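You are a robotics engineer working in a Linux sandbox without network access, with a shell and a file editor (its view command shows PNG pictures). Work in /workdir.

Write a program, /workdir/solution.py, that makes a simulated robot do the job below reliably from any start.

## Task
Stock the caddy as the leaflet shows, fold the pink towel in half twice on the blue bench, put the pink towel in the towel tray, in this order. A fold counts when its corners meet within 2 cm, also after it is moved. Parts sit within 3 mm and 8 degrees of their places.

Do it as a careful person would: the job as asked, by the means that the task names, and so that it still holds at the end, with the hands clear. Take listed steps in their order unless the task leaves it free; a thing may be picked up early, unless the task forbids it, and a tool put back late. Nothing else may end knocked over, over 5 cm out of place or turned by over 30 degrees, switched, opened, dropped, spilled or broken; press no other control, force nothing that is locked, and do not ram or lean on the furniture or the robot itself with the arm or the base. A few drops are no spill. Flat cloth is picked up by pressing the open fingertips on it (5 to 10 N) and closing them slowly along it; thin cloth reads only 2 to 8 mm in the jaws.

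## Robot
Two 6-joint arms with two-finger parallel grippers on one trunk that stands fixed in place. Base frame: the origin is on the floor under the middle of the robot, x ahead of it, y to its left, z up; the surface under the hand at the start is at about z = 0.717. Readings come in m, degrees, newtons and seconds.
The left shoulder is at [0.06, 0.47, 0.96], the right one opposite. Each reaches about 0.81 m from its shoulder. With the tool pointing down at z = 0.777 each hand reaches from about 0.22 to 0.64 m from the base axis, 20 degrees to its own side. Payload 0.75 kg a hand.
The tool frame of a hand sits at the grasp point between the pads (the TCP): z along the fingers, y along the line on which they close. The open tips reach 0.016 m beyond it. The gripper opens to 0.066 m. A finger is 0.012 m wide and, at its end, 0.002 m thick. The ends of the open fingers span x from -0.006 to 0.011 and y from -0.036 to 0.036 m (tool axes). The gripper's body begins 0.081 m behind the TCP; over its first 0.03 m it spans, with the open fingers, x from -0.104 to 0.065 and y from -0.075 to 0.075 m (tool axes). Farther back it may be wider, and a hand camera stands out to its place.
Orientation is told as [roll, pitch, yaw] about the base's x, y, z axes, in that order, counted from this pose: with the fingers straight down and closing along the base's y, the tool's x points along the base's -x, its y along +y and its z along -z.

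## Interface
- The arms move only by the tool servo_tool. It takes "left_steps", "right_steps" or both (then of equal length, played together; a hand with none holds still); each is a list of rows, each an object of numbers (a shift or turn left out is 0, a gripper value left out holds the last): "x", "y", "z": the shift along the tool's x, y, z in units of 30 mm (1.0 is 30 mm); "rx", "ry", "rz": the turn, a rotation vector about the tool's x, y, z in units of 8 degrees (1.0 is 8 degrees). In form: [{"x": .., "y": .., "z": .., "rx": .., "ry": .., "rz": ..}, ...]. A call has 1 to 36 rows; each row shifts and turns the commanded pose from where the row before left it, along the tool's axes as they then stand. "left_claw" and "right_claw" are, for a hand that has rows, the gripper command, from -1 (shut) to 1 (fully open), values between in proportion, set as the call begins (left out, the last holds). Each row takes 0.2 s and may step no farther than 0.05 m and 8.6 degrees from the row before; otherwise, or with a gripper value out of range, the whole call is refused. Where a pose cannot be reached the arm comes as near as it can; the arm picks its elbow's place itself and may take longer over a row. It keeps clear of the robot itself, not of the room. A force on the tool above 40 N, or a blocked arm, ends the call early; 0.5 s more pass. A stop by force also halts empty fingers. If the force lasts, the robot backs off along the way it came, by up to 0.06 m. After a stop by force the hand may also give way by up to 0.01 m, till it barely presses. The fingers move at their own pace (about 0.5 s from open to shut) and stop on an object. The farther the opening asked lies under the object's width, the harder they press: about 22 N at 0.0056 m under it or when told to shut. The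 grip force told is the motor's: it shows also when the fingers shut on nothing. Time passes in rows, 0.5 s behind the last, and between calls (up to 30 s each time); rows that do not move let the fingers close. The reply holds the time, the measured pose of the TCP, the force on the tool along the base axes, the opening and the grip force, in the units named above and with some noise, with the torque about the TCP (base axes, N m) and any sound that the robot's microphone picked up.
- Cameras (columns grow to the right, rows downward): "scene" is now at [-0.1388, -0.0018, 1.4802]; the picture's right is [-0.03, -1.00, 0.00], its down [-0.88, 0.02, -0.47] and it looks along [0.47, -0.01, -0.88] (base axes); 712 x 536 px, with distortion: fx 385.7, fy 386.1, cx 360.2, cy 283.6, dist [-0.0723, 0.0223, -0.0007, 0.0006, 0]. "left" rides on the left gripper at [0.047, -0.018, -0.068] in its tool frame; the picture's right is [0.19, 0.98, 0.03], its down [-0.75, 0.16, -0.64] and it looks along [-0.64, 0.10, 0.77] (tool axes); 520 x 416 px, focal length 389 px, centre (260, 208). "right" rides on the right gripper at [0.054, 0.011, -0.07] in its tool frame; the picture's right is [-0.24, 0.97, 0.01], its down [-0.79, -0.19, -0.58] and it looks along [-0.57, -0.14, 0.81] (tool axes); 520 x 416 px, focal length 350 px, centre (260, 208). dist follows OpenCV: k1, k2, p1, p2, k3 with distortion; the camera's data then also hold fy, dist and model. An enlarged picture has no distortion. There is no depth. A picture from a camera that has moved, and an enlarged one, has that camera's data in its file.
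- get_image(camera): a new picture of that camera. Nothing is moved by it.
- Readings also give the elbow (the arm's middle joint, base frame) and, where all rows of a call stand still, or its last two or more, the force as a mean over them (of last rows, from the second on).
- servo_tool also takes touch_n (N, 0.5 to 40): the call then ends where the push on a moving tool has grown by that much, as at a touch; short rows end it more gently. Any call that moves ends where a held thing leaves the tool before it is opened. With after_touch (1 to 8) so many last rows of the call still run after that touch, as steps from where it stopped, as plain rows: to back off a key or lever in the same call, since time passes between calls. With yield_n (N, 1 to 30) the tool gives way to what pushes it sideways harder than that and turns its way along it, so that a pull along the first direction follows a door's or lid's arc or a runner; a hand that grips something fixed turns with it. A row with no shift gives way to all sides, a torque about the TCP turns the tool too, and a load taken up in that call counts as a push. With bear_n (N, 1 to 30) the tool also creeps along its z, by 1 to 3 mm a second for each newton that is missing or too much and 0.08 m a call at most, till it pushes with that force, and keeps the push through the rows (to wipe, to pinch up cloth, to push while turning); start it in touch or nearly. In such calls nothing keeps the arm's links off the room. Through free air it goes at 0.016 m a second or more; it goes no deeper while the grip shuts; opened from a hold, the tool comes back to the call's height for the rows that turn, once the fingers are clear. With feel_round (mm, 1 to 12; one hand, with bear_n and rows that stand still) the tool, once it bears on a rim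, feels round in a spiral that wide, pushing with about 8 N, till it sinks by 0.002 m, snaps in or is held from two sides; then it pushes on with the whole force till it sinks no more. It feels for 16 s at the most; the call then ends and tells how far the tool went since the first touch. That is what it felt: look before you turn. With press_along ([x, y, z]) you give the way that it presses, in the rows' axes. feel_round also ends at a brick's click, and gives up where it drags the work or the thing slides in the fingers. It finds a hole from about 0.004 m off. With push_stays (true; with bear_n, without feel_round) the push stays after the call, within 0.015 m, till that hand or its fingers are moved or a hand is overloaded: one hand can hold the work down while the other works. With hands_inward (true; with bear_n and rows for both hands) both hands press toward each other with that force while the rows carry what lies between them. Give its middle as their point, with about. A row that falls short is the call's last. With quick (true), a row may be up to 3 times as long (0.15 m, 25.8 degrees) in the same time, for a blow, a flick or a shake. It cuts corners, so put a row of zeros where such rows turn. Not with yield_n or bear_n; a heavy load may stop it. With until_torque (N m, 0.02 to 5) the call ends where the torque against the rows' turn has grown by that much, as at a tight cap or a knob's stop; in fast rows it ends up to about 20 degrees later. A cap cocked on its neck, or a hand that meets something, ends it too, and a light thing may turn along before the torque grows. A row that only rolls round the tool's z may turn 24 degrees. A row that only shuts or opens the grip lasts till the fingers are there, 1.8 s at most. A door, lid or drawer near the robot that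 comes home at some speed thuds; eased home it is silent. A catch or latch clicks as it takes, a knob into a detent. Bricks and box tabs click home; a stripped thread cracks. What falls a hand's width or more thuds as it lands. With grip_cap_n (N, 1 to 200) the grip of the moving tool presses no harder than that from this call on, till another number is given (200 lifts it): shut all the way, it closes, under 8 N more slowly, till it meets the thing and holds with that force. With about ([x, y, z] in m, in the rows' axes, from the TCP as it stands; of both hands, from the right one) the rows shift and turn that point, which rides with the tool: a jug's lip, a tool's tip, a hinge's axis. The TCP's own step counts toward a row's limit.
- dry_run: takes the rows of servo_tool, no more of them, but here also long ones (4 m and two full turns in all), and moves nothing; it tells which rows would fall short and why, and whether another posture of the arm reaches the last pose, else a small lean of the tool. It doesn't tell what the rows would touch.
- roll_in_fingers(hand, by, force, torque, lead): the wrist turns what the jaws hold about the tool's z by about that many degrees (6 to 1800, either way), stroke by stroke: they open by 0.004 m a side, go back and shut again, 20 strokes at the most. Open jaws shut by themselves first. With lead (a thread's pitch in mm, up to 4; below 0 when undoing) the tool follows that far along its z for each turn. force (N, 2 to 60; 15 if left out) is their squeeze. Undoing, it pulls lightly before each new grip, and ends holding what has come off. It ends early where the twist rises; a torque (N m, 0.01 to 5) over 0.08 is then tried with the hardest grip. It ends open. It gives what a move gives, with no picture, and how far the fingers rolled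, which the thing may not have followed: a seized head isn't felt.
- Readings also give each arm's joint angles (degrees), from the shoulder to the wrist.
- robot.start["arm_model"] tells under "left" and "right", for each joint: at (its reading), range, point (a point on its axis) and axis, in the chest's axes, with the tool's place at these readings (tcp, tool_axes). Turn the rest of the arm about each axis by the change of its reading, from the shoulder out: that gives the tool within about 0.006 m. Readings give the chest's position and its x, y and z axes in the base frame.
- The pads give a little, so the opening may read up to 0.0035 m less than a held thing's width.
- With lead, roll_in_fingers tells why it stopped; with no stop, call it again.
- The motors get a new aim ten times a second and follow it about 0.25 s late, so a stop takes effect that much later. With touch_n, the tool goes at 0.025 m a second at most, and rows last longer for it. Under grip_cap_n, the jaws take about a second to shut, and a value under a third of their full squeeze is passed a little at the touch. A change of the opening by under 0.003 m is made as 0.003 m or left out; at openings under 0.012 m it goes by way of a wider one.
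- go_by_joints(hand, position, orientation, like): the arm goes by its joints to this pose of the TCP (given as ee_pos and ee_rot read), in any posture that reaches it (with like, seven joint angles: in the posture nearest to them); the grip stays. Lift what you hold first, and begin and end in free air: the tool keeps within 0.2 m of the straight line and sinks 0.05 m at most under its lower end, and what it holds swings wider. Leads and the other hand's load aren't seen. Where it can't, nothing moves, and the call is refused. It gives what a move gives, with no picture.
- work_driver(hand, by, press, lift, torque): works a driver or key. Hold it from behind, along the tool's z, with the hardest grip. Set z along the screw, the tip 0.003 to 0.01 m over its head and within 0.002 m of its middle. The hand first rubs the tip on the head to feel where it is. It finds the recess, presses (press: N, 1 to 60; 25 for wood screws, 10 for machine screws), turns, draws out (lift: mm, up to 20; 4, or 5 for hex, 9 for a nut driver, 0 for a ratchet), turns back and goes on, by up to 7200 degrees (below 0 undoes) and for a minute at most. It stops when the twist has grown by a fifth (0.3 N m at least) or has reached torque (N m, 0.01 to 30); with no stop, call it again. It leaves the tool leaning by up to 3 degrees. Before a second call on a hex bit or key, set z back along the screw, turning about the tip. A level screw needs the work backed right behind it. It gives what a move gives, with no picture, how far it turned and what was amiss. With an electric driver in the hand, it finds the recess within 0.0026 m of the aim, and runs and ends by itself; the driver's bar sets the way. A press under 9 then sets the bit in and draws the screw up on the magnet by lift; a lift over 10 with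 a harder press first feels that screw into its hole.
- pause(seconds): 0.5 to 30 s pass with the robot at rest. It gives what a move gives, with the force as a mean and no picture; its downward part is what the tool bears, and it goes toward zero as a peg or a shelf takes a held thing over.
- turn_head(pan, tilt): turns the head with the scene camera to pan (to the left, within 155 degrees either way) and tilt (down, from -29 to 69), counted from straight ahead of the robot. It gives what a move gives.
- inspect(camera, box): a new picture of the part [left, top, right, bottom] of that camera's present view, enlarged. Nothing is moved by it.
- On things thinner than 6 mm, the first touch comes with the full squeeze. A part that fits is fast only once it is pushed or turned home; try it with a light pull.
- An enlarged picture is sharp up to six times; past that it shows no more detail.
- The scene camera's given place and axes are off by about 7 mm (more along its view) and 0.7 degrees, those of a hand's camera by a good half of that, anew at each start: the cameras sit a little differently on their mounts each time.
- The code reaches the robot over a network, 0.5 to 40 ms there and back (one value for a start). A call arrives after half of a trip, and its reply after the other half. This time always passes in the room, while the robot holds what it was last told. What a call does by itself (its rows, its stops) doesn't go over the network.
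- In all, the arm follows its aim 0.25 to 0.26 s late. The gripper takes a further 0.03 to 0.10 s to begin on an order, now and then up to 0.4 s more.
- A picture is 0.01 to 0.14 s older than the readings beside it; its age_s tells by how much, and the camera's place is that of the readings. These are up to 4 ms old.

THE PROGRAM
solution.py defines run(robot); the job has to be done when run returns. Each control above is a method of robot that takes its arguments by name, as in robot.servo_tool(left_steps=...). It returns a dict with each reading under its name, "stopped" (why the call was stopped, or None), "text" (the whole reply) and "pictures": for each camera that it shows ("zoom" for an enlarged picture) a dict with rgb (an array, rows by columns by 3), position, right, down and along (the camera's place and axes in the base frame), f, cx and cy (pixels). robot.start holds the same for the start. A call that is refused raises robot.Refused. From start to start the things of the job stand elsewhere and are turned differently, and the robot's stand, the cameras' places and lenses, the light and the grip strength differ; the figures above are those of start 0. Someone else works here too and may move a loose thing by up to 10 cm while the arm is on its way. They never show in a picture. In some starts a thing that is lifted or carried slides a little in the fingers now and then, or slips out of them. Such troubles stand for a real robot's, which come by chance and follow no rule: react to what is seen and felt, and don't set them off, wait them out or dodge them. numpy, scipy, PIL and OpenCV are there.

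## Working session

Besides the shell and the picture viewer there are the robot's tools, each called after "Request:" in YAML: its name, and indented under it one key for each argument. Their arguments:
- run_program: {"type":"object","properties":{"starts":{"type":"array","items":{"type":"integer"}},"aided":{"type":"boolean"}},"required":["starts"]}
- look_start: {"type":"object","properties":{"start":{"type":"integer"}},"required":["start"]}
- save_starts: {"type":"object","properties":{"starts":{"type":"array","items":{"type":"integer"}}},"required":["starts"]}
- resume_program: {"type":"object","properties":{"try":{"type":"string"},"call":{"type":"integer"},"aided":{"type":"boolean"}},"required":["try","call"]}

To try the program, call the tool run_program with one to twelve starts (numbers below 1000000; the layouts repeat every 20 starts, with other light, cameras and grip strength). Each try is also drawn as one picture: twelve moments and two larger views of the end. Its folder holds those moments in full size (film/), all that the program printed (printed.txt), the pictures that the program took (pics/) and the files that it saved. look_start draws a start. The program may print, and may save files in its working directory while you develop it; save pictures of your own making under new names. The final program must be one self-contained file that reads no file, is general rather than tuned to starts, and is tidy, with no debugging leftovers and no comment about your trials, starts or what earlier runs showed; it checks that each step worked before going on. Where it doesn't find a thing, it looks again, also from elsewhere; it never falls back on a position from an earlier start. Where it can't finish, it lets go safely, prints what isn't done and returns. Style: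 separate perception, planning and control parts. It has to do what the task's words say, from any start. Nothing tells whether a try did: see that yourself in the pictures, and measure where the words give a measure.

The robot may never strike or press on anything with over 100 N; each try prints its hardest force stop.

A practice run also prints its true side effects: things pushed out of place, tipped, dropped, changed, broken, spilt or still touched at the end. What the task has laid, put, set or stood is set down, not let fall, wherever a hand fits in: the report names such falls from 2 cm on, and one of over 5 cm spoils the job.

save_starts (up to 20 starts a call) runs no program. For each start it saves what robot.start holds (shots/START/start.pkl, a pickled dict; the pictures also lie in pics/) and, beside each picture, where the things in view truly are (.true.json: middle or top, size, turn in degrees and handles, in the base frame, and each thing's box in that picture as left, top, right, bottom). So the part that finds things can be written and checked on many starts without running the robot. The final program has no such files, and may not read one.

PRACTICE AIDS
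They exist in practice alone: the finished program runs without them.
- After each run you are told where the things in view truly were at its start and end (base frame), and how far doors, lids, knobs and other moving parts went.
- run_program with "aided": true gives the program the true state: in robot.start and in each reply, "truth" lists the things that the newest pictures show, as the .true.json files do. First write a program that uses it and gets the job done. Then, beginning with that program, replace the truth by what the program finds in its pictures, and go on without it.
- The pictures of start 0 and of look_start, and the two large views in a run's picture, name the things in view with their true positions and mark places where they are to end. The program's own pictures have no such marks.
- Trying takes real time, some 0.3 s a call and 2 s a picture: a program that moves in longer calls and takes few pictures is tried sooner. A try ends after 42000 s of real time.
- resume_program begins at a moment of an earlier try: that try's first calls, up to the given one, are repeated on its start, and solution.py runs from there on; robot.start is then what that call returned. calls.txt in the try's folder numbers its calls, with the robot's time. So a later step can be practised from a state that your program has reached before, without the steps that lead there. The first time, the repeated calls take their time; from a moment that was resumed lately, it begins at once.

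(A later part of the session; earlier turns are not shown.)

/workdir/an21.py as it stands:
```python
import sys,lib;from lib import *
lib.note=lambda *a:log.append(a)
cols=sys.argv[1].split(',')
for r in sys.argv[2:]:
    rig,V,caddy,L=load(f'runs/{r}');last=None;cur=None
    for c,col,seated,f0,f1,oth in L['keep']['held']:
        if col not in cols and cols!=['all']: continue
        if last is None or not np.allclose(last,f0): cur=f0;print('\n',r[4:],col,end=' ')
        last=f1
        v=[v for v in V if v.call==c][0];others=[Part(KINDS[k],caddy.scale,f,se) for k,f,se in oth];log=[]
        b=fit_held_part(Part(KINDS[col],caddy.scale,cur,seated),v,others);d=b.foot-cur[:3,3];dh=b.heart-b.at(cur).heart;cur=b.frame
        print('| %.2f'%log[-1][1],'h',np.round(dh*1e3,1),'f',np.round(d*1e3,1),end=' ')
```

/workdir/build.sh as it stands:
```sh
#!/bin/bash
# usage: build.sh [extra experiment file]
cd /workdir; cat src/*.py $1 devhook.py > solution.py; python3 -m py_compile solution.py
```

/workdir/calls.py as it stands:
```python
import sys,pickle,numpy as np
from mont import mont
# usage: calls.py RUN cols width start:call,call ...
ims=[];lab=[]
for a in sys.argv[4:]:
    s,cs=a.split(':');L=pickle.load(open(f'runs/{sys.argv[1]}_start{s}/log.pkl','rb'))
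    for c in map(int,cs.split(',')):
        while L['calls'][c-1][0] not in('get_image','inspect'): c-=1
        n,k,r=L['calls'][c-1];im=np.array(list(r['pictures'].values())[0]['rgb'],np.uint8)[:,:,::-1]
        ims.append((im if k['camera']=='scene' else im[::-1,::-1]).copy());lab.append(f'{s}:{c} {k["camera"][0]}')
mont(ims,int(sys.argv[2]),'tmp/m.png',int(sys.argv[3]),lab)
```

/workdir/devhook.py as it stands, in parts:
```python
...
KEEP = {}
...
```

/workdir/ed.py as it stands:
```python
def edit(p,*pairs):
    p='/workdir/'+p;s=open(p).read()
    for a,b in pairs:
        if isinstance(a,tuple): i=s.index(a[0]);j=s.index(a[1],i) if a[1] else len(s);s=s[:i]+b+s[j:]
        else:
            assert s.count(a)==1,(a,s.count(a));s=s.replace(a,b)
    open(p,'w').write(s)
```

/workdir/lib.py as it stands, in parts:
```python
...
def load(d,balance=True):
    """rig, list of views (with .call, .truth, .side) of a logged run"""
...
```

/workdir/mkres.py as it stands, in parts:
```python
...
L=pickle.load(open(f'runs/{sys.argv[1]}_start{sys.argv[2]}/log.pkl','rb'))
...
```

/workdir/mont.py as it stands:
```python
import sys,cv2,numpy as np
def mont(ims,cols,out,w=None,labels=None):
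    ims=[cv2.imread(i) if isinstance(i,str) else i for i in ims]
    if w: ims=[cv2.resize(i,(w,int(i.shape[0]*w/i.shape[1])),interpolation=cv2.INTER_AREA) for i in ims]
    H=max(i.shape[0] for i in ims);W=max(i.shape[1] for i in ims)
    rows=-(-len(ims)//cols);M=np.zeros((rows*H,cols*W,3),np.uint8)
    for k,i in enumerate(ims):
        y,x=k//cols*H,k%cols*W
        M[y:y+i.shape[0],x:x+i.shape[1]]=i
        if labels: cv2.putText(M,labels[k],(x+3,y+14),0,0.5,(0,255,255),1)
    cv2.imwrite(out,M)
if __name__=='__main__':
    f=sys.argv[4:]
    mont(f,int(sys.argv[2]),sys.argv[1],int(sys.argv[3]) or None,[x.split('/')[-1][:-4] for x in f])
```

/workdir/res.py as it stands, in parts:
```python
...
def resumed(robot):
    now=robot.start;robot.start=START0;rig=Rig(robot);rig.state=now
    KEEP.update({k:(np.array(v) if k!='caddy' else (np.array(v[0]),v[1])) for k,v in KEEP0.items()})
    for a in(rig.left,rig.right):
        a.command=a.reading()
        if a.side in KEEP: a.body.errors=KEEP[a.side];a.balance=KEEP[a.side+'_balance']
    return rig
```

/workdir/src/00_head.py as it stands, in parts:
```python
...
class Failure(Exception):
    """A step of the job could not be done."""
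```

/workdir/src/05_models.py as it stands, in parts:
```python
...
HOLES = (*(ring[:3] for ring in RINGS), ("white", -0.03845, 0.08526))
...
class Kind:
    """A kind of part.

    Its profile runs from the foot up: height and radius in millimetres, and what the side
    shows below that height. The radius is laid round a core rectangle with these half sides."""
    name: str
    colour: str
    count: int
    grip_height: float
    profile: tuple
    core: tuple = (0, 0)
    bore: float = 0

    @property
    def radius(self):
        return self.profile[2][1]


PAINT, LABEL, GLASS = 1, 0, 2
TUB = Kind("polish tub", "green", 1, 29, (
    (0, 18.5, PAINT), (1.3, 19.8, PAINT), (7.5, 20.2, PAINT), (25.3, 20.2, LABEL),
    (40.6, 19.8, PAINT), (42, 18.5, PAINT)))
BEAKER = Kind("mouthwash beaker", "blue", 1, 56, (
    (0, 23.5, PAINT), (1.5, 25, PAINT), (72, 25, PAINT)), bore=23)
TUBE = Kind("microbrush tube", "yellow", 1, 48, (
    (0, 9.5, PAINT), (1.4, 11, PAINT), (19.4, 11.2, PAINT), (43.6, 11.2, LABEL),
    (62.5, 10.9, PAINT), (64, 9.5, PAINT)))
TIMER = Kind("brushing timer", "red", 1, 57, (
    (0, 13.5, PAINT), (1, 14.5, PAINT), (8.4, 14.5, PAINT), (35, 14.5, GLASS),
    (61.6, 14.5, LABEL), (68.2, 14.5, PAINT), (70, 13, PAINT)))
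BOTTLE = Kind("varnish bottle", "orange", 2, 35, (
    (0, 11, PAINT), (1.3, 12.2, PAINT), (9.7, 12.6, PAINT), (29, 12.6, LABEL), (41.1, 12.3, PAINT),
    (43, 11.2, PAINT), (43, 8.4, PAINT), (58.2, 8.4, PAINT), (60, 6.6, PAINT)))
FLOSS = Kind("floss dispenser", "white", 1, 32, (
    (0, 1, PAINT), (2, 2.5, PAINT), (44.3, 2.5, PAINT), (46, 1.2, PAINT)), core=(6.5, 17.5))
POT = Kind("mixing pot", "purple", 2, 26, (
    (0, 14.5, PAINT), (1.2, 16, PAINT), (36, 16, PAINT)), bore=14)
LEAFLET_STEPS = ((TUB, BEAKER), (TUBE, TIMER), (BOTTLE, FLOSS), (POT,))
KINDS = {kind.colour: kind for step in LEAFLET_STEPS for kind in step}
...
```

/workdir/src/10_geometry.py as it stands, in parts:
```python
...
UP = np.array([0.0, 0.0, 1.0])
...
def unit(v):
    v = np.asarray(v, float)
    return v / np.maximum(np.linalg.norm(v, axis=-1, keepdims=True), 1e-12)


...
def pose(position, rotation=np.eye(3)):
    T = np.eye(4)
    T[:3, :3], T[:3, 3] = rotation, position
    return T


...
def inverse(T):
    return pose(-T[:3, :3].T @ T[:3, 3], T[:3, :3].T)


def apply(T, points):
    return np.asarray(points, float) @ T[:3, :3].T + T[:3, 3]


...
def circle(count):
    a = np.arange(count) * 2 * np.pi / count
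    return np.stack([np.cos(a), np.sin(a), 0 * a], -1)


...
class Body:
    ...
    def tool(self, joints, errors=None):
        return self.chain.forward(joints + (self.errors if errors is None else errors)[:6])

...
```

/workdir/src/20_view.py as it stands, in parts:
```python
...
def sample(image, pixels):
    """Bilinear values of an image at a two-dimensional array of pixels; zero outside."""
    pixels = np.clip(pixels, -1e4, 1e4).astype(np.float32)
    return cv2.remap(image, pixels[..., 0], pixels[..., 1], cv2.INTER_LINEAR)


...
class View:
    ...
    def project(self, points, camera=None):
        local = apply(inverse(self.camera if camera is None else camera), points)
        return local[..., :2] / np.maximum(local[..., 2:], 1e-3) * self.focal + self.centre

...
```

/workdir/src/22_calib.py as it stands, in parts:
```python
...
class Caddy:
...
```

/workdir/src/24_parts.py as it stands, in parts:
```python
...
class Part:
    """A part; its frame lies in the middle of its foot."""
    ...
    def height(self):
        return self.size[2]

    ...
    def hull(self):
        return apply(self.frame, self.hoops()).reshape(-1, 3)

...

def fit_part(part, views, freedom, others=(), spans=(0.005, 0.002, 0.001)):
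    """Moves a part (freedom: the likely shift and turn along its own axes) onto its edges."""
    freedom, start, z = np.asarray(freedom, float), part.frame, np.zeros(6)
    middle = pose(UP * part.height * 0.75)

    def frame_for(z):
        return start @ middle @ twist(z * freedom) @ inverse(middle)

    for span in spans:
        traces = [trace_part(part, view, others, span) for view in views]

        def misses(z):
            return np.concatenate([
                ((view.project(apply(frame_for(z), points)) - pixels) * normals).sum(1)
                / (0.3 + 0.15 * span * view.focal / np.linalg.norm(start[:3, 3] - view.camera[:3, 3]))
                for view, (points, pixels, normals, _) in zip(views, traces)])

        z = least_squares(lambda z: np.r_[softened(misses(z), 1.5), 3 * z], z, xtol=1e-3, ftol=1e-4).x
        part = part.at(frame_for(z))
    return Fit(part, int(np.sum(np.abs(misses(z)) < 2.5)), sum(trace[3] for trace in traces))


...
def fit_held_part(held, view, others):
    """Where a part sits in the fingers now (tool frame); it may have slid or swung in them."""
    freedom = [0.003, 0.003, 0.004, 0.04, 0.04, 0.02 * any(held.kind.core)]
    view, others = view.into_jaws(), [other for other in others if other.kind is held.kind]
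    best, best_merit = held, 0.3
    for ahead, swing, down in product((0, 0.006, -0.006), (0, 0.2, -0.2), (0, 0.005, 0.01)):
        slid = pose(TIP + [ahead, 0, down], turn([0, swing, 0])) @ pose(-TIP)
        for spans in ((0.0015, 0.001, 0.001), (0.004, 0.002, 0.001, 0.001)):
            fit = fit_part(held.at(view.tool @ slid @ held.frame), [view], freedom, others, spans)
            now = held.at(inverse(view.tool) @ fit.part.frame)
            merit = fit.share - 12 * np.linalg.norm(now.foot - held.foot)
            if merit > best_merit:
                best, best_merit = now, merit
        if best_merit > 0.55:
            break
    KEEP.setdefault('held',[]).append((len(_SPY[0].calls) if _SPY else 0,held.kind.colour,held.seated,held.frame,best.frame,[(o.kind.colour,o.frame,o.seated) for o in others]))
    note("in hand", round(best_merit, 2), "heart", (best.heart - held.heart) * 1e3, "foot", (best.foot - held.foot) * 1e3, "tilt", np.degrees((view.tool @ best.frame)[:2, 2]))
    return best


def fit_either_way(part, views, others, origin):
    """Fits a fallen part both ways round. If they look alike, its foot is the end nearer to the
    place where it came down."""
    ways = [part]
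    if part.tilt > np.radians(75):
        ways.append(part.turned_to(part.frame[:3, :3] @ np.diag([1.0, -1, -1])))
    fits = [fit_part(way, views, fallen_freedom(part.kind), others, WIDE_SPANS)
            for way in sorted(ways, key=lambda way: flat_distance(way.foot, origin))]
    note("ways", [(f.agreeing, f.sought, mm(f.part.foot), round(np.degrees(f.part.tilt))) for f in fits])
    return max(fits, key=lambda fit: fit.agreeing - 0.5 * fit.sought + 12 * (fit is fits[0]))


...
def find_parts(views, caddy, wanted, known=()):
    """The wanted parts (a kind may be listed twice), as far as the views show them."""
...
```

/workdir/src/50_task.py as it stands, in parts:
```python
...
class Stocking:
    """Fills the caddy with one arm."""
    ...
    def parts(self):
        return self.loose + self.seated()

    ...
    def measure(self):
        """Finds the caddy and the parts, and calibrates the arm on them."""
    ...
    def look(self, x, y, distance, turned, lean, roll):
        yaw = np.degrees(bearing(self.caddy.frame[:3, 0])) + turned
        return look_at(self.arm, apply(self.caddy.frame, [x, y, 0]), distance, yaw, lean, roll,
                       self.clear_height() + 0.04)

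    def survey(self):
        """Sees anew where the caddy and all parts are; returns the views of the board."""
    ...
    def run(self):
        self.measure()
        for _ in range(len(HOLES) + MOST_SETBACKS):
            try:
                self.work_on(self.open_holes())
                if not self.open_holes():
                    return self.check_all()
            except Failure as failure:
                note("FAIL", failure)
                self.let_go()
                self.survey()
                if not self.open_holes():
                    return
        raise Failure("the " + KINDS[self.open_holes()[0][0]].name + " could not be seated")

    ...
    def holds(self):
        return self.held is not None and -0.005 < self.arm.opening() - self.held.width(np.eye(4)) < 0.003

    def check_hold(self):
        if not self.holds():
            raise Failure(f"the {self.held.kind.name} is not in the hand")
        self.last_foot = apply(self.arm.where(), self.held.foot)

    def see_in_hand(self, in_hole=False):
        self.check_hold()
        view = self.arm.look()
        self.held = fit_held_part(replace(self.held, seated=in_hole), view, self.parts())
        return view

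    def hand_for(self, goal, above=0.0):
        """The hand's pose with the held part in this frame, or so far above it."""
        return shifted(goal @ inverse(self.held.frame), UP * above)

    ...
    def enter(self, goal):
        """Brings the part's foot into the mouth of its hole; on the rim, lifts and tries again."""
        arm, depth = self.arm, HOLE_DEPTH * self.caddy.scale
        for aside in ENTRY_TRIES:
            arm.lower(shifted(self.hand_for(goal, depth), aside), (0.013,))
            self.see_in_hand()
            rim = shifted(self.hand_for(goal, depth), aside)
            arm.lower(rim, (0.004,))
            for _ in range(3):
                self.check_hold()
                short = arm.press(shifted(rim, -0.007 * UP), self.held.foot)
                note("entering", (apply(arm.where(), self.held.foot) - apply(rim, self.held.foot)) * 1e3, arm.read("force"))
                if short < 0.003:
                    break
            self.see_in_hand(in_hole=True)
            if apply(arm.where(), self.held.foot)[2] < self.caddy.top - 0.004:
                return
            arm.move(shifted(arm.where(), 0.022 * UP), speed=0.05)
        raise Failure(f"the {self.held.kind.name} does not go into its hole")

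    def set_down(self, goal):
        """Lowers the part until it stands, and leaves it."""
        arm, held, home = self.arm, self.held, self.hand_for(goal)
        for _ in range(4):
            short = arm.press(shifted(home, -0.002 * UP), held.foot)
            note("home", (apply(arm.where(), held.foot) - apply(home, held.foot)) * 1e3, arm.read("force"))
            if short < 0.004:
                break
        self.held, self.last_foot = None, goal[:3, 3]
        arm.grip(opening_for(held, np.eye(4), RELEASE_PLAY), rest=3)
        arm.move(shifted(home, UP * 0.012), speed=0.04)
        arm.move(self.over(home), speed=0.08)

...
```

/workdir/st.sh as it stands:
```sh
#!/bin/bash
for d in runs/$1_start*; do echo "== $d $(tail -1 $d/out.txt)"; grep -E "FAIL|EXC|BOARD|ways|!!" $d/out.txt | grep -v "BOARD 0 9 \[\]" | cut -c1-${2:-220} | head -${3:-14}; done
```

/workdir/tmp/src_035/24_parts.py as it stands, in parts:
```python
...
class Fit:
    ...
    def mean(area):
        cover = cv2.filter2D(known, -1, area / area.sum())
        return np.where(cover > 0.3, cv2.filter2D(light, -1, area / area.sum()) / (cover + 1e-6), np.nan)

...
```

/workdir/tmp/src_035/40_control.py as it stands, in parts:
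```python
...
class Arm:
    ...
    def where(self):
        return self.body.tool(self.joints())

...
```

```bash
cd /workdir && cat > /tmp/e.py <<'E'
from ed import edit
edit('src/24_parts.py',("""def fit_part(part, views, freedom, others=(), spans=(0.005, 0.002, 0.001)):
    \"\"\"Moves a part (freedom: the likely shift and turn along its own axes) onto its edges.\"\"\"
    freedom, start, z = np.asarray(freedom, float), part.frame, np.zeros(6)
    middle = pose(UP * part.height * 0.75)
""","""def fit_part(part, views, freedom, others=(), spans=(0.005, 0.002, 0.001), axes=np.eye(3)):
    \"\"\"Moves a part onto its edges; freedom is the likely shift and turn along the axes (part frame).\"\"\"
    freedom, start, z = np.asarray(freedom, float), part.frame, np.zeros(6)
    middle = pose(UP * part.height * 0.75, axes)
"""),
("    freedom = [0.003, 0.003, 0.004, 0.04, 0.04, 0.02 * any(held.kind.core)]\n","    freedom = [0.003, 0.0005, 0.004, 0.03, 0.04, 0.02]\n"),
("[view], freedom, others, spans)\n            now","[view], freedom, others, spans,\n                           held.frame[:3, :3].T)\n            now"))
edit('src/50_task.py',(("    def see_in_hand(self","    def hand_for"),'''    def see_in_hand(self):
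        self.check_hold()
        view = self.arm.look()
        self.held = fit_held_part(self.held, view, self.parts())
        return view

    def has_entered(self):
        """Whether the held part is in its hole, rather than pushed back through the fingers."""
        view = self.arm.look()
        held = fit_held_part(replace(self.held, seated=True), view, self.parts())
        return max(apply(view.tool, [held.foot, self.held.foot])[:, 2]) < self.caddy.top - 0.004

'''),("""            self.see_in_hand(in_hole=True)
            if apply(arm.where(), self.held.foot)[2] < self.caddy.top - 0.004:
""","""            if self.has_entered():
"""),("            if short < 0.004:\n","            if short < 0.004 or not self.holds():\n"))
E
PYTHONPATH=. python3 /tmp/e.py; grep -n "def see_in_hand" -A18 src/50_task.py; python3 an21.py white 037_start{2,4,5,7,8,13,18}; python3 an21.py all 037_start{5,18}
```

```text
228:    def see_in_hand(self):
229-        self.check_hold()
230-        view = self.arm.look()
231-        self.held = fit_held_part(self.held, view, self.parts())
232-        return view
233-
234-    def has_entered(self):
235-        """Whether the held part is in its hole, rather than pushed back through the fingers."""
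236-        view = self.arm.look()
237-        held = fit_held_part(replace(self.held, seated=True), view, self.parts())
238-        return max(apply(view.tool, [held.foot, self.held.foot])[:, 2]) < self.caddy.top - 0.004
239-
240-    def hand_for(self, goal, above=0.0):
241-        """The hand's pose with the held part in this frame, or so far above it."""
242-        return shifted(goal @ inverse(self.held.frame), UP * above)
243-
244-    def carry(self, goal):
245-        way = carry_way(self.body, self.held, self.arm.where(), self.hand_for(goal), self.caddy, self.parts())
246-        for piece in (way[:1], *np.array_split(way[1:], len(way) // 6)):

 start2 white | 0.63 h [-0.5 -0.1  0.4] f [-0.6 -0.1  0.4] | 0.67 h [ 0.1 -0.1 -0.1] f [ 0.   0.  -0.1] | 0.57 h [0. 0. 0.] f [0.1 0.1 0. ] 
 start4 white | 0.71 h [0.3 0.  0.4] f [0.1 0.  0.4] | 0.76 h [-0.  0.  0.] f [0.  0.1 0. ] | 0.63 h [-0.4  0.2  0.5] f [-0.4  0.3  0.5] 
 start5 white | 0.50 h [ 0.1 -0.   4. ] f [0.1 0.2 4. ] | 0.58 h [ 0.2 -0.1  5.5] f [-0.2 -0.3  5.5] | 0.44 h [-0.7  0.3  0.9] f [-0.7  0.3  0.9] 
 start7 white | 0.70 h [ 0.2 -0.   2.5] f [-0.1 -0.   2.5] | 0.73 h [-0.  0.  0.] f [0. 0. 0.] | 0.57 h [-0.3  0.2  0.5] f [-0.3  0.1  0.5] 
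 start8 white | 0.70 h [-0.5  0.  -0.6] f [-0.5 -0.3 -0.6] | 0.69 h [ 0. -0.  0.] f [-0.1 -0.1  0. ] | 0.63 h [-0.3  0.1  0.4] f [-0.4  0.3  0.4] 
 start13 white | 0.58 h [ 0.6 -0.  -0.1] f [ 0.3  0.2 -0.1] | 0.63 h [ 0.  0. -0.] f [ 0.   0.1 -0. ] | 0.53 h [-0.5  0.2  0.5] f [-0.4  0.4  0.5] 
 start18 white | 0.69 h [-0.7 -0.1  0.7] f [-0.6  0.   0.7] | 0.71 h [ 0. -0. -0.] f [ 0. -0. -0.] | 0.61 h [-0.1  0.1  0.2] f [-0.   0.2  0.2] 
 start5 green | 0.70 h [ 0.4  0.1 11.5] f [ 0.8  0.1 11.5] | 0.85 h [-0.  0.  0.] f [-0. -0.  0.] | 0.77 h [1.  0.2 0.7] f [1.  0.4 0.7] 
 start5 blue | 0.61 h [ 0.7 -0.   0.1] f [ 1.  -0.2  0.1] | 0.66 h [-0.  0.  0.] f [-0.1  0.1  0. ] | 0.72 h [-0.  0.  0.] f [-0.   0.1  0. ] 
 start5 yellow | 0.82 h [0.7 0.  0.6] f [ 0.8 -0.3  0.6] | 0.83 h [-0.  0.  0.] f [ 0. -0.  0.] | 0.84 h [-0. -0.  0.] f [ 0.1 -0.   0. ] 
 start5 red | 0.71 h [-0.1  0.1  0.4] f [-0.  -0.3  0.4] | 0.74 h [ 0.  0. -0.] f [ 0.  -0.1 -0. ] | 0.67 h [ 0. -0. -0.] f [-0. -0. -0.] 
 start5 white | 0.50 h [ 0.1 -0.   4. ] f [0.1 0.2 4. ] | 0.58 h [ 0.2 -0.1  5.5] f [-0.2 -0.3  5.5] | 0.44 h [-0.7  0.3  0.9] f [-0.7  0.3  0.9] 
 start5 orange | 0.84 h [-0.2 -0.1  0.9] f [0.  0.4 0.8] | 0.86 h [ 0.  0. -0.] f [ 0. -0. -0.] | 0.82 h [-0. -0. -0.] f [ 0.   0.  -0.1] 
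 start5 orange | 0.87 h [ 0.2 -0.2 -0.2] f [ 0.3  0.4 -0.2] | 0.88 h [ 0.  -0.  -0.1] f [ 0.  -0.  -0.1] | 0.81 h [ 0.1 -0.1 -0.2] f [-0.3  0.1 -0.2] 
 start5 purple | 0.84 h [ 0.9  0.1 -1.2] f [ 0.8  0.2 -1.2] | 0.84 h [ 0.  0. -0.] f [ 0.  0. -0.] | 0.82 h [-0.1  0.1  0.1] f [-0.1  0.1  0.1] 
 start5 purple | 0.78 h [0.5 0.1 3. ] f [0.5 0.1 3. ] | 0.82 h [-0.  0.  0.] f [-0. -0.  0.] | 0.81 h [-0.1  0.   0.2] f [-0.1  0.1  0.2] 
 start18 green | 0.72 h [ 3.5  0.4 10.9] f [ 4.6  1.3 10.6] | 0.86 h [-0.  -0.  -0.1] f [ 0.1  0.2 -0.1] | 0.79 h [-0.1  0.1  0.1] f [-0.3 -0.   0.2] 
 start18 blue | 0.68 h [-0.1 -0.2 -0.8] f [ 0.1 -1.5 -0.9] | 0.69 h [-0.1  0.   0.1] f [-0.1  0.   0.1] | 0.76 h [-0. -0.  0.] f [-0.1 -0.1  0. ] 
 start18 yellow | 0.85 h [-0.7  0.1  1. ] f [-0.8  0.1  1.1] 
 start18 yellow | 0.82 h [-0.1  0.2  0.6] f [-0.4  1.1  0.7] | 0.84 h [-0.   0.   0.1] f [0.  0.  0.1] | 0.84 h [-0.1  0.   0.2] f [ 0.1 -0.1  0.1] 
 start18 red | 0.68 h [-0.   0.2  0.2] f [0.2 0.8 0.1] | 0.70 h [ 0.  0. -0.] f [ 0.  0. -0.] | 0.67 h [ 0.1 -0.  -0.1] f [ 0.3 -0.2 -0.2] 
 start18 white | 0.69 h [-0.7 -0.1  0.7] f [-0.6  0.   0.7] | 0.71 h [ 0. -0. -0.] f [ 0. -0. -0.] | 0.61 h [-0.1  0.1  0.2] f [-0.   0.2  0.2] 
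 start18 orange | 0.84 h [-0.5 -0.2  0.3] f [-0.2  1.   0.2] | 0.85 h [ 0. -0. -0.] f [ 0.   0.1 -0. ] | 0.83 h [ 0.1 -0.  -0.2] f [-0.2  0.  -0.1] 
 start18 orange | 0.83 h [ 0.2 -0.1  0. ] f [ 0.4 -0.4  0. ] | 0.83 h [ 0. -0. -0.] f [ 0.   0.1 -0. ] | 0.73 h [ 0.1 -0.  -0.2] f [ 0.  -0.  -0.1] 
 start18 purple | 0.80 h [-0.2  0.1 -0.6] f [-0.2 -0.  -0.6] | 0.81 h [ 0. -0. -0.] f [-0.  0. -0.] | 0.84 h [-0.1  0.   0.1] f [-0.1  0.1  0.1] 
 start18 purple | 0.82 h [-0.2  0.1 -0.7] f [-0.3  0.2 -0.7] | 0.81 h [ 0. -0.  0.] f [ 0. -0.  0.] | 0.79 h [-0.4  0.1  0.6] f [-0.6  0.   0.6] 
```

```bash
cd /workdir && cat > /tmp/e.py <<'E'
from ed import edit
edit('src/05_models.py',('"green", 1, 29','"green", 1, 24'),('"blue", 1, 56','"blue", 1, 53'),('"yellow", 1, 48','"yellow", 1, 46'),('"red", 1, 57','"red", 1, 54'),('"orange", 2, 35','"orange", 2, 30'),('"white", 1, 32','"white", 1, 29'),('"purple", 2, 26','"purple", 2, 23'))
edit('src/50_task.py',("""        self.measure()
        for _ in range""","""        self.measure()
        self.fill()

    def fill(self):
        for _ in range"""))
E
PYTHONPATH=. python3 /tmp/e.py; cat mkres.py; cat > ex17.py <<'E'
def run(robot):
    rig=resumed(robot)
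    s=Stocking(rig.left);s.caddy=Caddy(*KEEP['caddy']);s.survey();s.fill()
E
python3 mkres.py 035 0 92 && ./build.sh "res.py ex17.py"
```

```text
"""mkres.py RUN start : writes res.py with what a resumed program needs"""
import sys,pickle,numpy as np
L=pickle.load(open(f'runs/{sys.argv[1]}_start{sys.argv[2]}/log.pkl','rb'))
def plain(x):
    if isinstance(x,dict): return {k:plain(v) for k,v in x.items() if k not in('rgb','truth','text')}
    if isinstance(x,(np.ndarray,np.floating)): return x.tolist()
    if isinstance(x,(list,tuple)): return [plain(v) for v in x]
    return x
open('res.py','w').write(f'''
START0={plain(L['start'])!r}
KEEP0={plain(L['keep'])!r}
def resumed(robot):
    now=robot.start;robot.start=START0;rig=Rig(robot);rig.state=now
    KEEP.update({{k:(np.array(v) if k!='caddy' else (np.array(v[0]),v[1])) for k,v in KEEP0.items()}})
    for a in(rig.left,rig.right):
        a.command=a.reading()
        if a.side in KEEP: a.body.errors=KEEP[a.side];a.balance=KEEP[a.side+'_balance']
    return rig
''')
if len(sys.argv)>3:
    from lib import *
    import re
    d=f'runs/{sys.argv[1]}_start{sys.argv[2]}';n=int(sys.argv[3]);rig,V,c,L=load(d)
    S=[(int(m[1]),int(m[2]),int(m[3])) for l in open(d+'/out.txt') if (m:=re.match(r'\[(\d+) \d+s\] survey (\d) \[\S+ \S+ (\d+)',l)) and int(m[1])<=n]
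    for name,like,sel in(('CLOTH0',pinkness,[s for s in S if s[2]/1e3<L['keep']['bench']+.0175]),('TRAY0',tealness,[s for s in S if s[2]/1e3>L['keep']['bench']+.0175])):
        k,cnt,z=sel[-1];o=Chart([v for v in V if v.call<=k][-cnt:],z/1e3).outline(like)
        open('res.py','a').write(f'{name}=Outline(np.array({o.points.round(4).tolist()}),np.zeros((0,3)))\n')
  File "/workdir/mkres.py", line 26, in <module>
    k,cnt,z=sel[-1];o=Chart([v for v in V if v.call<=k][-cnt:],z/1e3).outline(like)
            ~~~^^^^
IndexError: list index out of range
```

Request:
resume_program:
  try: "035_start0"
  call: 92
  aided: true

```text
start 0: the program ran to its end; ended at 144 s after 0 calls; force stops 0; side effects: hc tube on the floor; picture: runs/038_start0/film.png
truly, at the start (base frame, m): mouthwash beaker middle [0.434, 0.26, 0.76], turned -88.0 degrees; polish tub middle [0.4, 0.427, 0.746], turned 99.0 degrees; brushing timer middle [0.434, 0.386, 0.76], turned 143.0 degrees; microbrush tube middle [0.345, 0.469, 0.757], turned -87.0 degrees; mixing pot middle [0.302, 0.408, 0.743], turned -8.0 degrees; mixing pot middle [0.276, 0.317, 0.743], turned 96.0 degrees; varnish bottle middle [0.354, 0.378, 0.755], turned -130.0 degrees; varnish bottle middle [0.366, 0.258, 0.755], turned -88.0 degrees; floss dispenser middle [0.32, 0.334, 0.748], turned 26.0 degrees; pink towel middle [0.467, 0.018, 0.72], its own corners [[0.307, 0.171, 0.72], [0.315, -0.131, 0.721], [0.619, -0.129, 0.72], [0.611, 0.174, 0.72]], 100% lying open; blue bench top [0.592, 0.018, 0.717], turned -88.0 degrees; towel tray top [0.433, -0.288, 0.721], turned -81.0 degrees; hygiene set-up board middle [0.435, 0.347, 0.721], turned -88.0 degrees; hygiene caddy middle [0.541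, 0.351, 0.737], turned -88.0 degrees; towel tray middle [0.433, -0.288, 0.728], turned -81.0 degrees
truly, at the end (base frame, m): mouthwash beaker middle [0.439, 0.19, 0.741], turned 96.0 degrees; polish tub middle [0.4, 0.427, 0.746], turned 99.0 degrees; brushing timer middle [0.434, 0.386, 0.76], turned 143.0 degrees; mixing pot middle [0.302, 0.408, 0.743], turned -8.0 degrees; mixing pot middle [0.276, 0.317, 0.743], turned 96.0 degrees; varnish bottle middle [0.331, 0.353, 0.738], turned -53.0 degrees; varnish bottle middle [0.326, 0.264, 0.738], turned -98.0 degrees; floss dispenser middle [0.56, 0.276, 0.768], turned 172.0 degrees; pink towel middle [0.467, 0.018, 0.72], its own corners [[0.307, 0.171, 0.72], [0.315, -0.131, 0.721], [0.619, -0.129, 0.72], [0.611, 0.174, 0.72]], 100% lying open; blue bench top [0.592, 0.018, 0.717], turned -88.0 degrees; towel tray top [0.433, -0.288, 0.721], turned -81.0 degrees; hygiene set-up board middle [0.435, 0.347, 0.721], turned -88.0 degrees; hygiene caddy middle [0.541, 0.351, 0.737], turned -88.0 degrees; towel tray middle [0.433, -0.288, 0.728], turned -81.0 degrees
                  ~~~~~~~~~~~~~~~~~^^^^^^
KeyError: 'right'
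```

```bash
cd /workdir && ls runs | tail -1; ./st.sh 038 260 40; grep PLAN runs/038*/out.txt | sed 's/array//g'
```

```text
038_start0
== runs/038_start0 [0 0s] wall 0.01877 cpu 0.008554
[0 0s] EXC KeyError: 'right' [('__init__', 'inverse(self.reading()) @ told_camera(st'), ('__init__', 'self.left, self.right = Arm(self, "left"')]
```

```bash
cd /workdir && cat > ex17.py <<'E'
class S2(Stocking):
    def open_holes(self):
        steps = ([hole for hole in HOLES if KINDS[hole[0]] in step and hole not in self.filled and any(p.kind.colour==hole[0] for p in self.loose)] for step in LEAFLET_STEPS)
        return next(filter(None, steps), [])
    def check_all(self): pass
def run(robot):
    rig=resumed(robot)
    s=S2(rig.left);s.caddy=Caddy(*KEEP['caddy']);s.survey();s.fill()
E
python3 mkres.py 035 0 && ./build.sh "res.py ex17.py"
```

```text
(no output)
```

Request:
resume_program:
  try: "035_start0"
  call: 92
  aided: true

```text
start 0: the program ran to its end; ended at 144 s after 0 calls; force stops 0; side effects: hc tube on the floor; picture: runs/039_start0/film.png
truly, at the start (base frame, m): mouthwash beaker middle [0.434, 0.26, 0.76], turned -88.0 degrees; polish tub middle [0.4, 0.427, 0.746], turned 99.0 degrees; brushing timer middle [0.434, 0.386, 0.76], turned 143.0 degrees; microbrush tube middle [0.345, 0.469, 0.757], turned -87.0 degrees; mixing pot middle [0.302, 0.408, 0.743], turned -8.0 degrees; mixing pot middle [0.276, 0.317, 0.743], turned 96.0 degrees; varnish bottle middle [0.354, 0.378, 0.755], turned -130.0 degrees; varnish bottle middle [0.366, 0.258, 0.755], turned -88.0 degrees; floss dispenser middle [0.32, 0.334, 0.748], turned 26.0 degrees; pink towel middle [0.467, 0.018, 0.72], its own corners [[0.307, 0.171, 0.72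], [0.315, -0.131, 0.721], [0.619, -0.129, 0.72], [0.611, 0.174, 0.72]], 100% lying open; blue bench top [0.592, 0.018, 0.717], turned -88.0 degrees; towel tray top [0.433, -0.288, 0.721], turned -81.0 degrees; hygiene set-up board middle [0.435, 0.347, 0.721], turned -88.0 degrees; hygiene caddy middle [0.541, 0.351, 0.737], turned -88.0 degrees; towel tray middle [0.433, -0.288, 0.728], turned -81.0 degrees
truly, at the end (base frame, m): mouthwash beaker middle [0.439, 0.19, 0.741], turned 96.0 degrees; polish tub middle [0.4, 0.427, 0.746], turned 99.0 degrees; brushing timer middle [0.434, 0.386, 0.76], turned 143.0 degrees; mixing pot middle [0.302, 0.408, 0.743], turned -8.0 degrees; mixing pot middle [0.276, 0.317, 0.743], turned 96.0 degrees; varnish bottle middle [0.331, 0.353, 0.738], turned -53.0 degrees; varnish bottle middle [0.326, 0.264, 0.738], turned -98.0 degrees; floss dispenser middle [0.56, 0.276, 0.768], turned 172.0 degrees; pink towel middle [0.467, 0.018, 0.72], its own corners [[0.307, 0.171, 0.72], [0.315, -0.131, 0.721], [0.619, -0.129, 0.72], [0.611, 0.174, 0.72]], 100% lying open; blue bench top [0.592, 0.018, 0.717], turned -88.0 degrees; towel tray top [0.433, -0.288, 0.721], turned -81.0 degrees; hygiene set-up board middle [0.435, 0.347, 0.721], turned -88.0 degrees; hygiene caddy middle [0.541, 0.351, 0.737], turned -88.0 degrees; towel tray middle [0.433, -0.288, 0.728], turned -81.0 degrees
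nsions. The detected shape was (4, 2) + inhomogeneous part.
```

```bash
cd /workdir && ./st.sh 039 300 40; grep PLAN runs/039*/out.txt | sed 's/array//g'
```

```text
== runs/039_start0 [0 0s] wall 0.007908 cpu 0.004839
[0 0s] EXC ValueError: setting an array element with a sequence. The requested array has an inhomogeneous shape after 2 dimensions. The detected shape was (4, 2) + inhomogeneous part. [('resumed', "KEEP.update({k:(np.array(v) if k!='caddy")]
```

```bash
cd /workdir && sed -i "s/for k,v in KEEP0.items()}})/for k,v in KEEP0.items() if k in ('left','right','caddy','left_balance','right_balance','off','bench')}})/" mkres.py && python3 mkres.py 035 0 && ./build.sh "res.py ex17.py" && python3 - <<'E'
import runpy,pickle,os
os.chdir('/workdir');L=pickle.load(open('runs/035_start0/log.pkl','rb'))
g=runpy.run_path('solution.py')
class R: start=[c for c in L['calls'] if c[0]=='servo_tool'][-1][2]
print(g['resumed'](R()).left.where())
E
```

```text
[[-0.8 0.6 0.0 0.3]
 [0.6 0.8 -0.0 0.4]
 [-0.0 -0.0 -1.0 1.0]
 [0.0 0.0 0.0 1.0]]
```

Request:
resume_program:
  try: "035_start0"
  call: 92
  aided: true

```text
start 0: the program ran to its end; ended at 677 s after 317 calls; force stops 0; side effects: hc tube on the floor; picture: runs/040_start0/film.png
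truly, at the start (base frame, m): mouthwash beaker middle [0.434, 0.26, 0.76], turned -88.0 degrees; polish tub middle [0.4, 0.427, 0.746], turned 99.0 degrees; brushing timer middle [0.434, 0.386, 0.76], turned 143.0 degrees; microbrush tube middle [0.345, 0.469, 0.757], turned -87.0 degrees; mixing pot middle [0.302, 0.408, 0.743], turned -8.0 degrees; mixing pot middle [0.276, 0.317, 0.743], turned 96.0 degrees; varnish bottle middle [0.354, 0.378, 0.755], turned -130.0 degrees; varnish bottle middle [0.366, 0.258, 0.755], turned -88.0 degrees; floss dispenser middle [0.32, 0.334, 0.748], turned 26.0 degrees; pink towel middle [0.467, 0.018, 0.72], its own corners [[0.307, 0.171, 0.72], [0.315, -0.131, 0.721], [0.619, -0.129, 0.72], [0.611, 0.174, 0.72]], 100% lying open; blue bench top [0.592, 0.018, 0.717], turned -88.0 degrees; towel tray top [0.433, -0.288, 0.721], turned -81.0 degrees; hygiene set-up board middle [0.435, 0.347, 0.721], turned -88.0 degrees; hygiene caddy middle [0.541, 0.351, 0.737], turned -88.0 degrees; towel tray middle [0.433, -0.288, 0.728], turned -81.0 degrees
truly, at the end (base frame, m): mouthwash beaker middle [0.563, 0.427, 0.768], turned 121.0 degrees; polish tub middle [0.568, 0.365, 0.754], turned 121.0 degrees; brushing timer middle [0.571, 0.313, 0.767], turned -165.0 degrees; mixing pot middle [0.512, 0.264, 0.751], turned -66.0 degrees; mixing pot middle [0.51, 0.309, 0.751], turned 148.0 degrees; varnish bottle middle [0.506, 0.39, 0.762], turned 74.0 degrees; varnish bottle middle [0.507, 0.35, 0.762], turned -168.0 degrees; floss dispenser middle [0.501, 0.432, 0.756], turned -88.0 degrees; pink towel middle [0.467, 0.018, 0.72], its own corners [[0.307, 0.171, 0.72], [0.315, -0.131, 0.721], [0.619, -0.129, 0.72], [0.611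, 0.174, 0.72]], 100% lying open; blue bench top [0.592, 0.018, 0.717], turned -88.0 degrees; towel tray top [0.433, -0.288, 0.721], turned -81.0 degrees; hygiene caddy middle [0.541, 0.351, 0.737], turned -88.0 degrees; hygiene set-up board middle [0.435, 0.347, 0.721], turned -88.0 degrees; caddy leaflet middle [0.775, 0.05, 0.85], turned -94.0 degrees; towel tray middle [0.433, -0.288, 0.728], turned -81.0 degrees
```

```bash
cd /workdir && ./st.sh 040 300 40; grep PLAN runs/040*/out.txt | sed 's/array//g'
```

```text
== runs/040_start0 [317 677s] wall 611 cpu 96.81
[10 157s] BOARD 0 8 [('blue', 92, [440, 194, 740]), ('orange', 91, [326, 267, 738]), ('orange', 91, [331, 356, 737]), ('white', 90, [561, 282, 767])]
[18 195s] BOARD 0 8 [('blue', 91, [440, 194, 739]), ('orange', 91, [326, 267, 738]), ('orange', 91, [331, 356, 737]), ('white', 90, [561, 282, 767])]
[24 237s] ways [(344, 402, [405, 190, 741], 90), (388, 462, [475, 198, 741], 90)]
[117 367s] ways [(429, 435, [355, 263, 738], 90), (148, 435, [299, 271, 731], 75)]
[138 408s] ways [(123, 440, [309, 341, 731], 80), (421, 438, [354, 374, 738], 90)]
[159 447s] ways [(224, 226, [555, 303, 768], 90), (223, 224, [566, 260, 768], 90)]
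[181 489s] ways [(254, 264, [399, 286, 744], 90), (255, 264, [437, 263, 745], 90)]
[24 237s] PLAN blue 8 [([7.0, 35.0]), ([-60.0, -55.0])] 90 0
[41 270s] PLAN green 11 [([-30.0, 0.0]), ([-8.0, 0.0])] 0 0
[65 298s] PLAN blue 12 [([-20.0, 0.0]), ([-8.0, 0.0])] 0 0
[89 326s] PLAN red 10 [([-10.0, 0.0]), ([42.0, 0.0])] 0 0
[117 367s] PLAN orange -5 [([-8.0, 35.0]), ([-40.0, -55.0])] 90 0
[138 408s] PLAN orange 1 [([-142.0, -35.0]), ([-80.0, 55.0])] 90 0
[159 447s] PLAN white 3 [([-76.0, 0.0]), ([-31.0, 0.0])] 90 90
[181 489s] PLAN white 9 [([-31.0, -35.0]), ([-50.0, 55.0])] 90 0
[199 526s] PLAN white 11 [([40.0, 0.0]), ([2.0, 0.0])] 0 0
[222 553s] PLAN orange 9 [([-20.0, 16.0]), ([72.0, 16.0])] 0 0
[245 583s] PLAN orange 10 [([-40.0, 0.0]), ([-88.0, 0.0])] 0 0
[269 616s] PLAN purple 8 [([-0.0, 16.0]), ([52.0, 16.0])] 0 0
[294 648s] PLAN purple 11 [([-10.0, 0.0]), ([-68.0, 0.0])] 0 0
```

```bash
cd /workdir && python3 - <<'E'
import pickle
L=pickle.load(open('/workdir/runs/040_start0/log.pkl','rb'))
print([(t['name'][:12],t.get('tilt')) for t in L['calls'][-1][2]['truth']])
E
python3 calls.py 040 4 480 0:20,22,24,317
```

```text
[('mouthwash be', 0), ('polish tub', 0), ('brushing tim', 0), ('mixing pot', 0), ('mixing pot', 0), ('varnish bott', 0), ('varnish bott', 0), ('floss dispen', 0), ('pink towel', None), ('blue bench', None), ('towel tray', None), ('hygiene cadd', 0), ('hygiene set-', 0), ('caddy leafle', 0), ('towel tray', 0)]
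```

View /workdir/tmp/m.png

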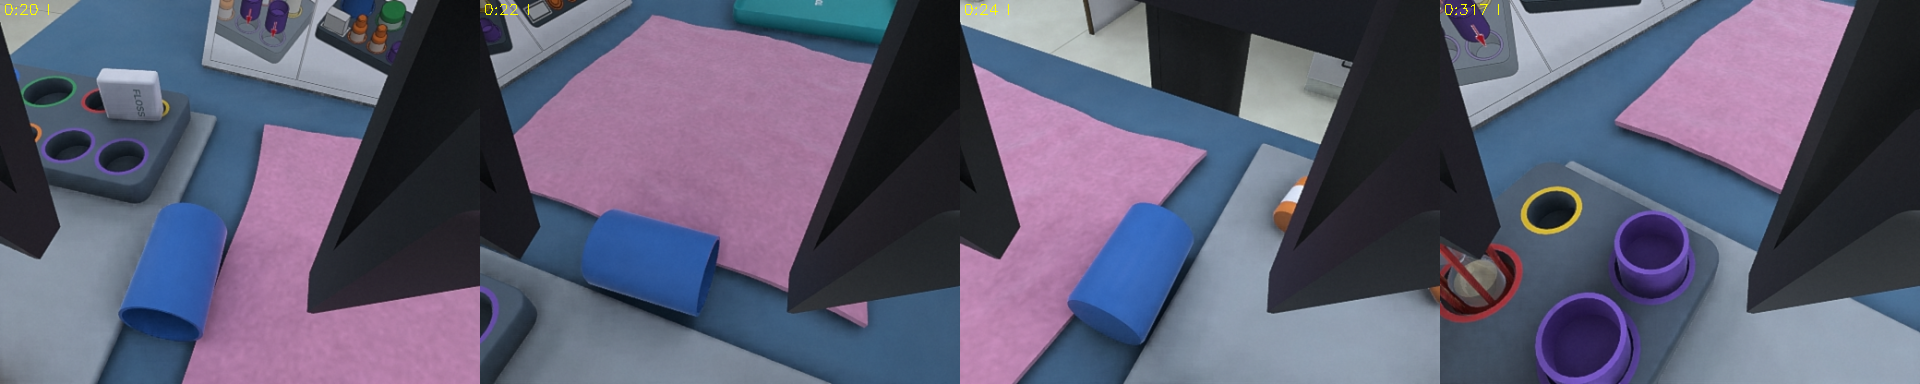

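```bash
cd /workdir && cat > an22.py <<'E'
import sys,lib;from lib import *
lib.note=lambda *a:0
ims=[];lab=[]
def crop(p,v,size=300):
    px=v.project(p.hull());c=(px.max(0)+px.min(0))/2;w=(px.max(0)-px.min(0)).max()*1.2;k=size/w
    A=np.array([[k,0,size/2-k*c[0]],[0,k,size/2-k*c[1]]]);im=cv2.warpAffine(bgr(v),A,(size,size),flags=cv2.INTER_CUBIC)
    cv2.circle(im,tuple(np.round(A@[*v.project(p.foot),1]).astype(int).tolist()),4,(0,0,255),-1);return im[::-1,::-1].copy()
for r,calls,kind,foot,mid in(('037_start18',(104,106,108),TUBE,[427,355,734],[457,350,734]),):
    rig,V,caddy,L=load('runs/'+r);z=unit(np.subtract(mid,foot));R=np.array([-UP,np.cross(z,-UP),z]).T
    p=Part(kind,caddy.scale,pose(np.array(foot)/1e3,R))
    for v in V:
        if v.call in calls: ims.append(crop(p,v));lab.append(str(v.call))
rig,V,caddy,L=load('runs/037_start18');vs=[v for v in V if v.call in(20,22,24,26)]
ps=find_parts(vs,caddy,[KINDS[h[0]] for h in HOLES])
for p in ps:
    if p.kind in(TUBE,TIMER,FLOSS,TUB):
        for v in (vs[3],[v for v in V if v.call==28][0]): ims.append(crop(p,v));lab.append(p.kind.colour)
mont(ims,6,'tmp/m.png',300,lab)
E
python3 an22.py
```

```text
(no output)
```

View /workdir/tmp/m.png

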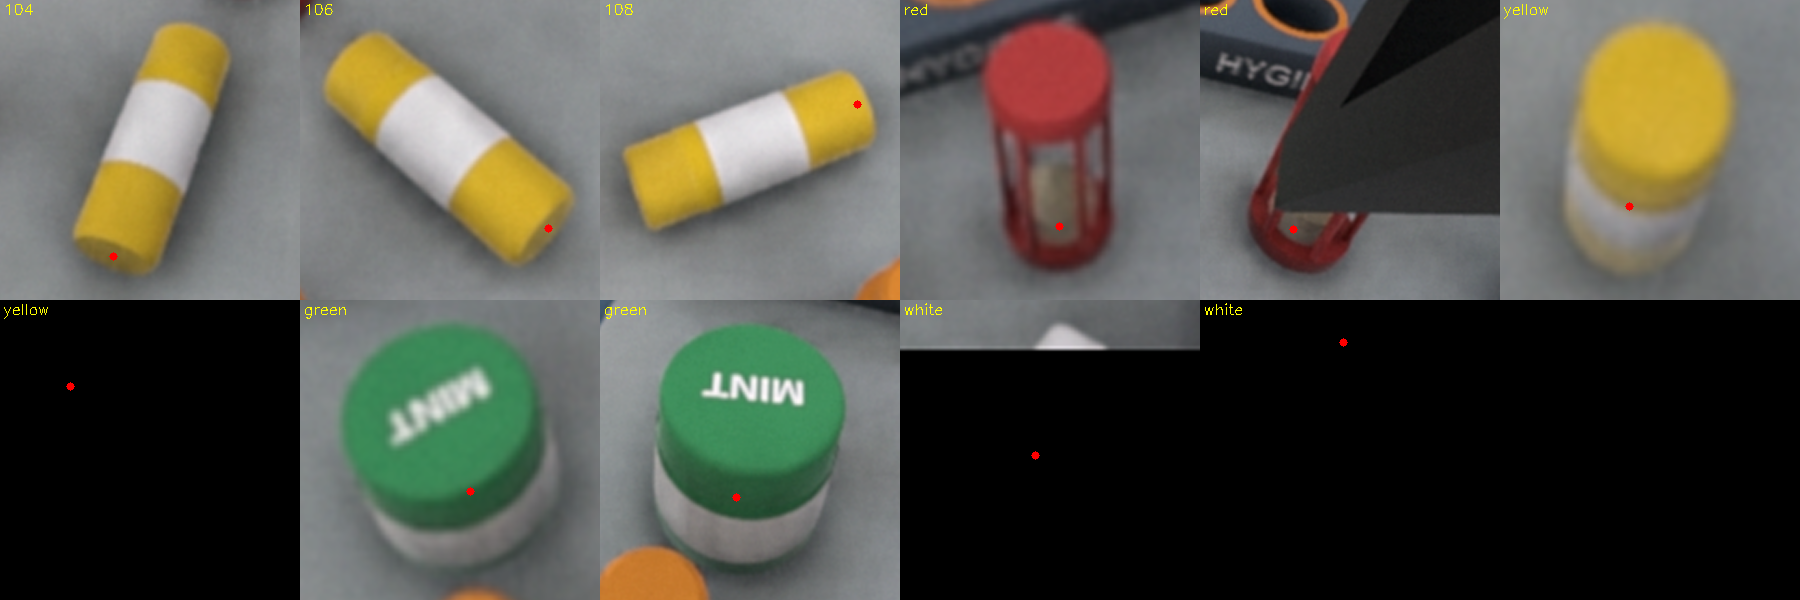

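```bash
cd /workdir && cat > an23.py <<'E'
import sys,lib;from lib import *
for s in (2,4,8,18):
    rig,V,caddy,L=load(f'runs/037_start{s}')
    c,col,seated,f0,f1,oth=[h for h in L['keep']['held'] if h[1]=='white'][0]
    v=[v for v in V if v.call==c][0];F=v.tool@f1;sx=np.sign(apply(inverse(F),v.camera[:3,3])[0])
    P=np.array([[[9*sx,y,z] for y in range(-14,15)] for z in range(6,41,2)])*caddy.scale/1e3
    im=sample(v.rgb,v.project(apply(F,P)));print(s,sx,np.round((im[...,1]-im[...,0]).mean(1)).astype(int))
print('   ',list(range(6,41,2)))
E
python3 an23.py
```

```text
2 1.0 [-1 -1 -1 -1 -2 -1 -1 -1 -1 -1 -1  5  5  6 -1 -1 -1 -1]
4 -1.0 [0 0 0 0 0 0 1 0 0 0 2 7 7 6 0 0 0 0]
8 1.0 [0 0 0 0 0 0 0 0 0 0 2 6 5 4 1 1 1 1]
18 -1.0 [-2 -1 -1 -1 -1 -1 -1 -1 -1 -1 -1  3  3  2 -1 -1 -1 -1]
    [6, 8, 10, 12, 14, 16, 18, 20, 22, 24, 26, 28, 30, 32, 34, 36, 38, 40]
```

```bash
cd /workdir && cat > /tmp/e.py <<'E'
from ed import edit
edit('src/05_models.py',("""shows below that height. The radius is laid round a core rectangle with these half sides.\"\"\"""","""shows below that height. The radius is laid round a core rectangle with these half sides.
    A mark (sand, lettering) tells two like ends apart: its heights and its tint.\"\"\""""),
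("    bore: float = 0\n","    bore: float = 0\n    mark: tuple = ()\n"),
("(70, 13, PAINT)))","(70, 13, PAINT)), mark=((14, 28), (0, 1, -1)))"),
("(46, 1.2, PAINT)), core=(6.5, 17.5))","(46, 1.2, PAINT)),\n    core=(6.5, 17.5), mark=((28, 32), (-1, 1, 0)))"))
edit('src/24_parts.py',("def fit_either_way(",'''def mark_strength(part, views):
    """How strongly the views show the part's mark where it belongs."""
    if not part.kind.mark:
        return 0.0
    heights, tint = part.kind.mark
    strengths = []
    for view in views:
        face = np.sign(apply(inverse(part.frame), view.camera[:3, 3])[0]) * any(part.kind.core)
        points = np.array([[[face * (part.kind.core[0] + part.kind.radius), y * part.kind.core[1], z]
                            for y in np.linspace(-0.7, 0.7, 20)] for z in np.linspace(*heights, 8)])
        colours = sample(view.rgb, view.project(apply(part.frame, points * part.scale / 1000)))
        strengths.append((colours @ tint).mean())
    return np.mean(strengths)


def fit_either_way('''),
("    return max(fits, key=lambda fit: fit.agreeing - 0.5 * fit.sought + 12 * (fit is fits[0]))","""    return max(fits, key=lambda fit: fit.agreeing - 0.5 * fit.sought + 6 * mark_strength(fit.part, views)
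               + (3 if part.kind.bore else 10) * (fit is fits[0]))"""),
("round(np.degrees(f.part.tilt))) for f in fits])","round(np.degrees(f.part.tilt)), round(mark_strength(f.part, views), 1)) for f in fits])"))
edit('src/50_task.py',("""        if not self.holds():
            raise Failure(f"the {self.held.kind.name} is not in the hand")
        self.last_foot = apply(self.arm.where(), self.held.foot)
""","""        self.last_foot = apply(self.arm.where(), self.held.foot)
        if not self.holds():
            raise Failure(f"the {self.held.kind.name} is not in the hand")
"""))
E
PYTHONPATH=. python3 /tmp/e.py; for s in 3 5 11; do python3 - <<E
import pickle
L=pickle.load(open('/workdir/runs/035_start$s/log.pkl','rb'))
T={}
for c in L['calls'][-10:]:
    for t in c[2].get('truth') or []: T[(t['name'],tuple(t['centre'][:2]) if 'centre' in t else 0)]=t.get('tilt')
print($s,[(k[0],v) for k,v in T.items() if v])
E
done; python3 mkres.py 035 3 && ./build.sh "res.py ex17.py"
```

```text
3 [('brushing timer', 90), ('microbrush tube', 90), ('varnish bottle', 90), ('floss dispenser', 90)]
5 [('brushing timer', 90), ('microbrush tube', 90), ('mixing pot', 90)]
11 [('microbrush tube', 90), ('mixing pot', 90), ('floss dispenser', 90)]
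```

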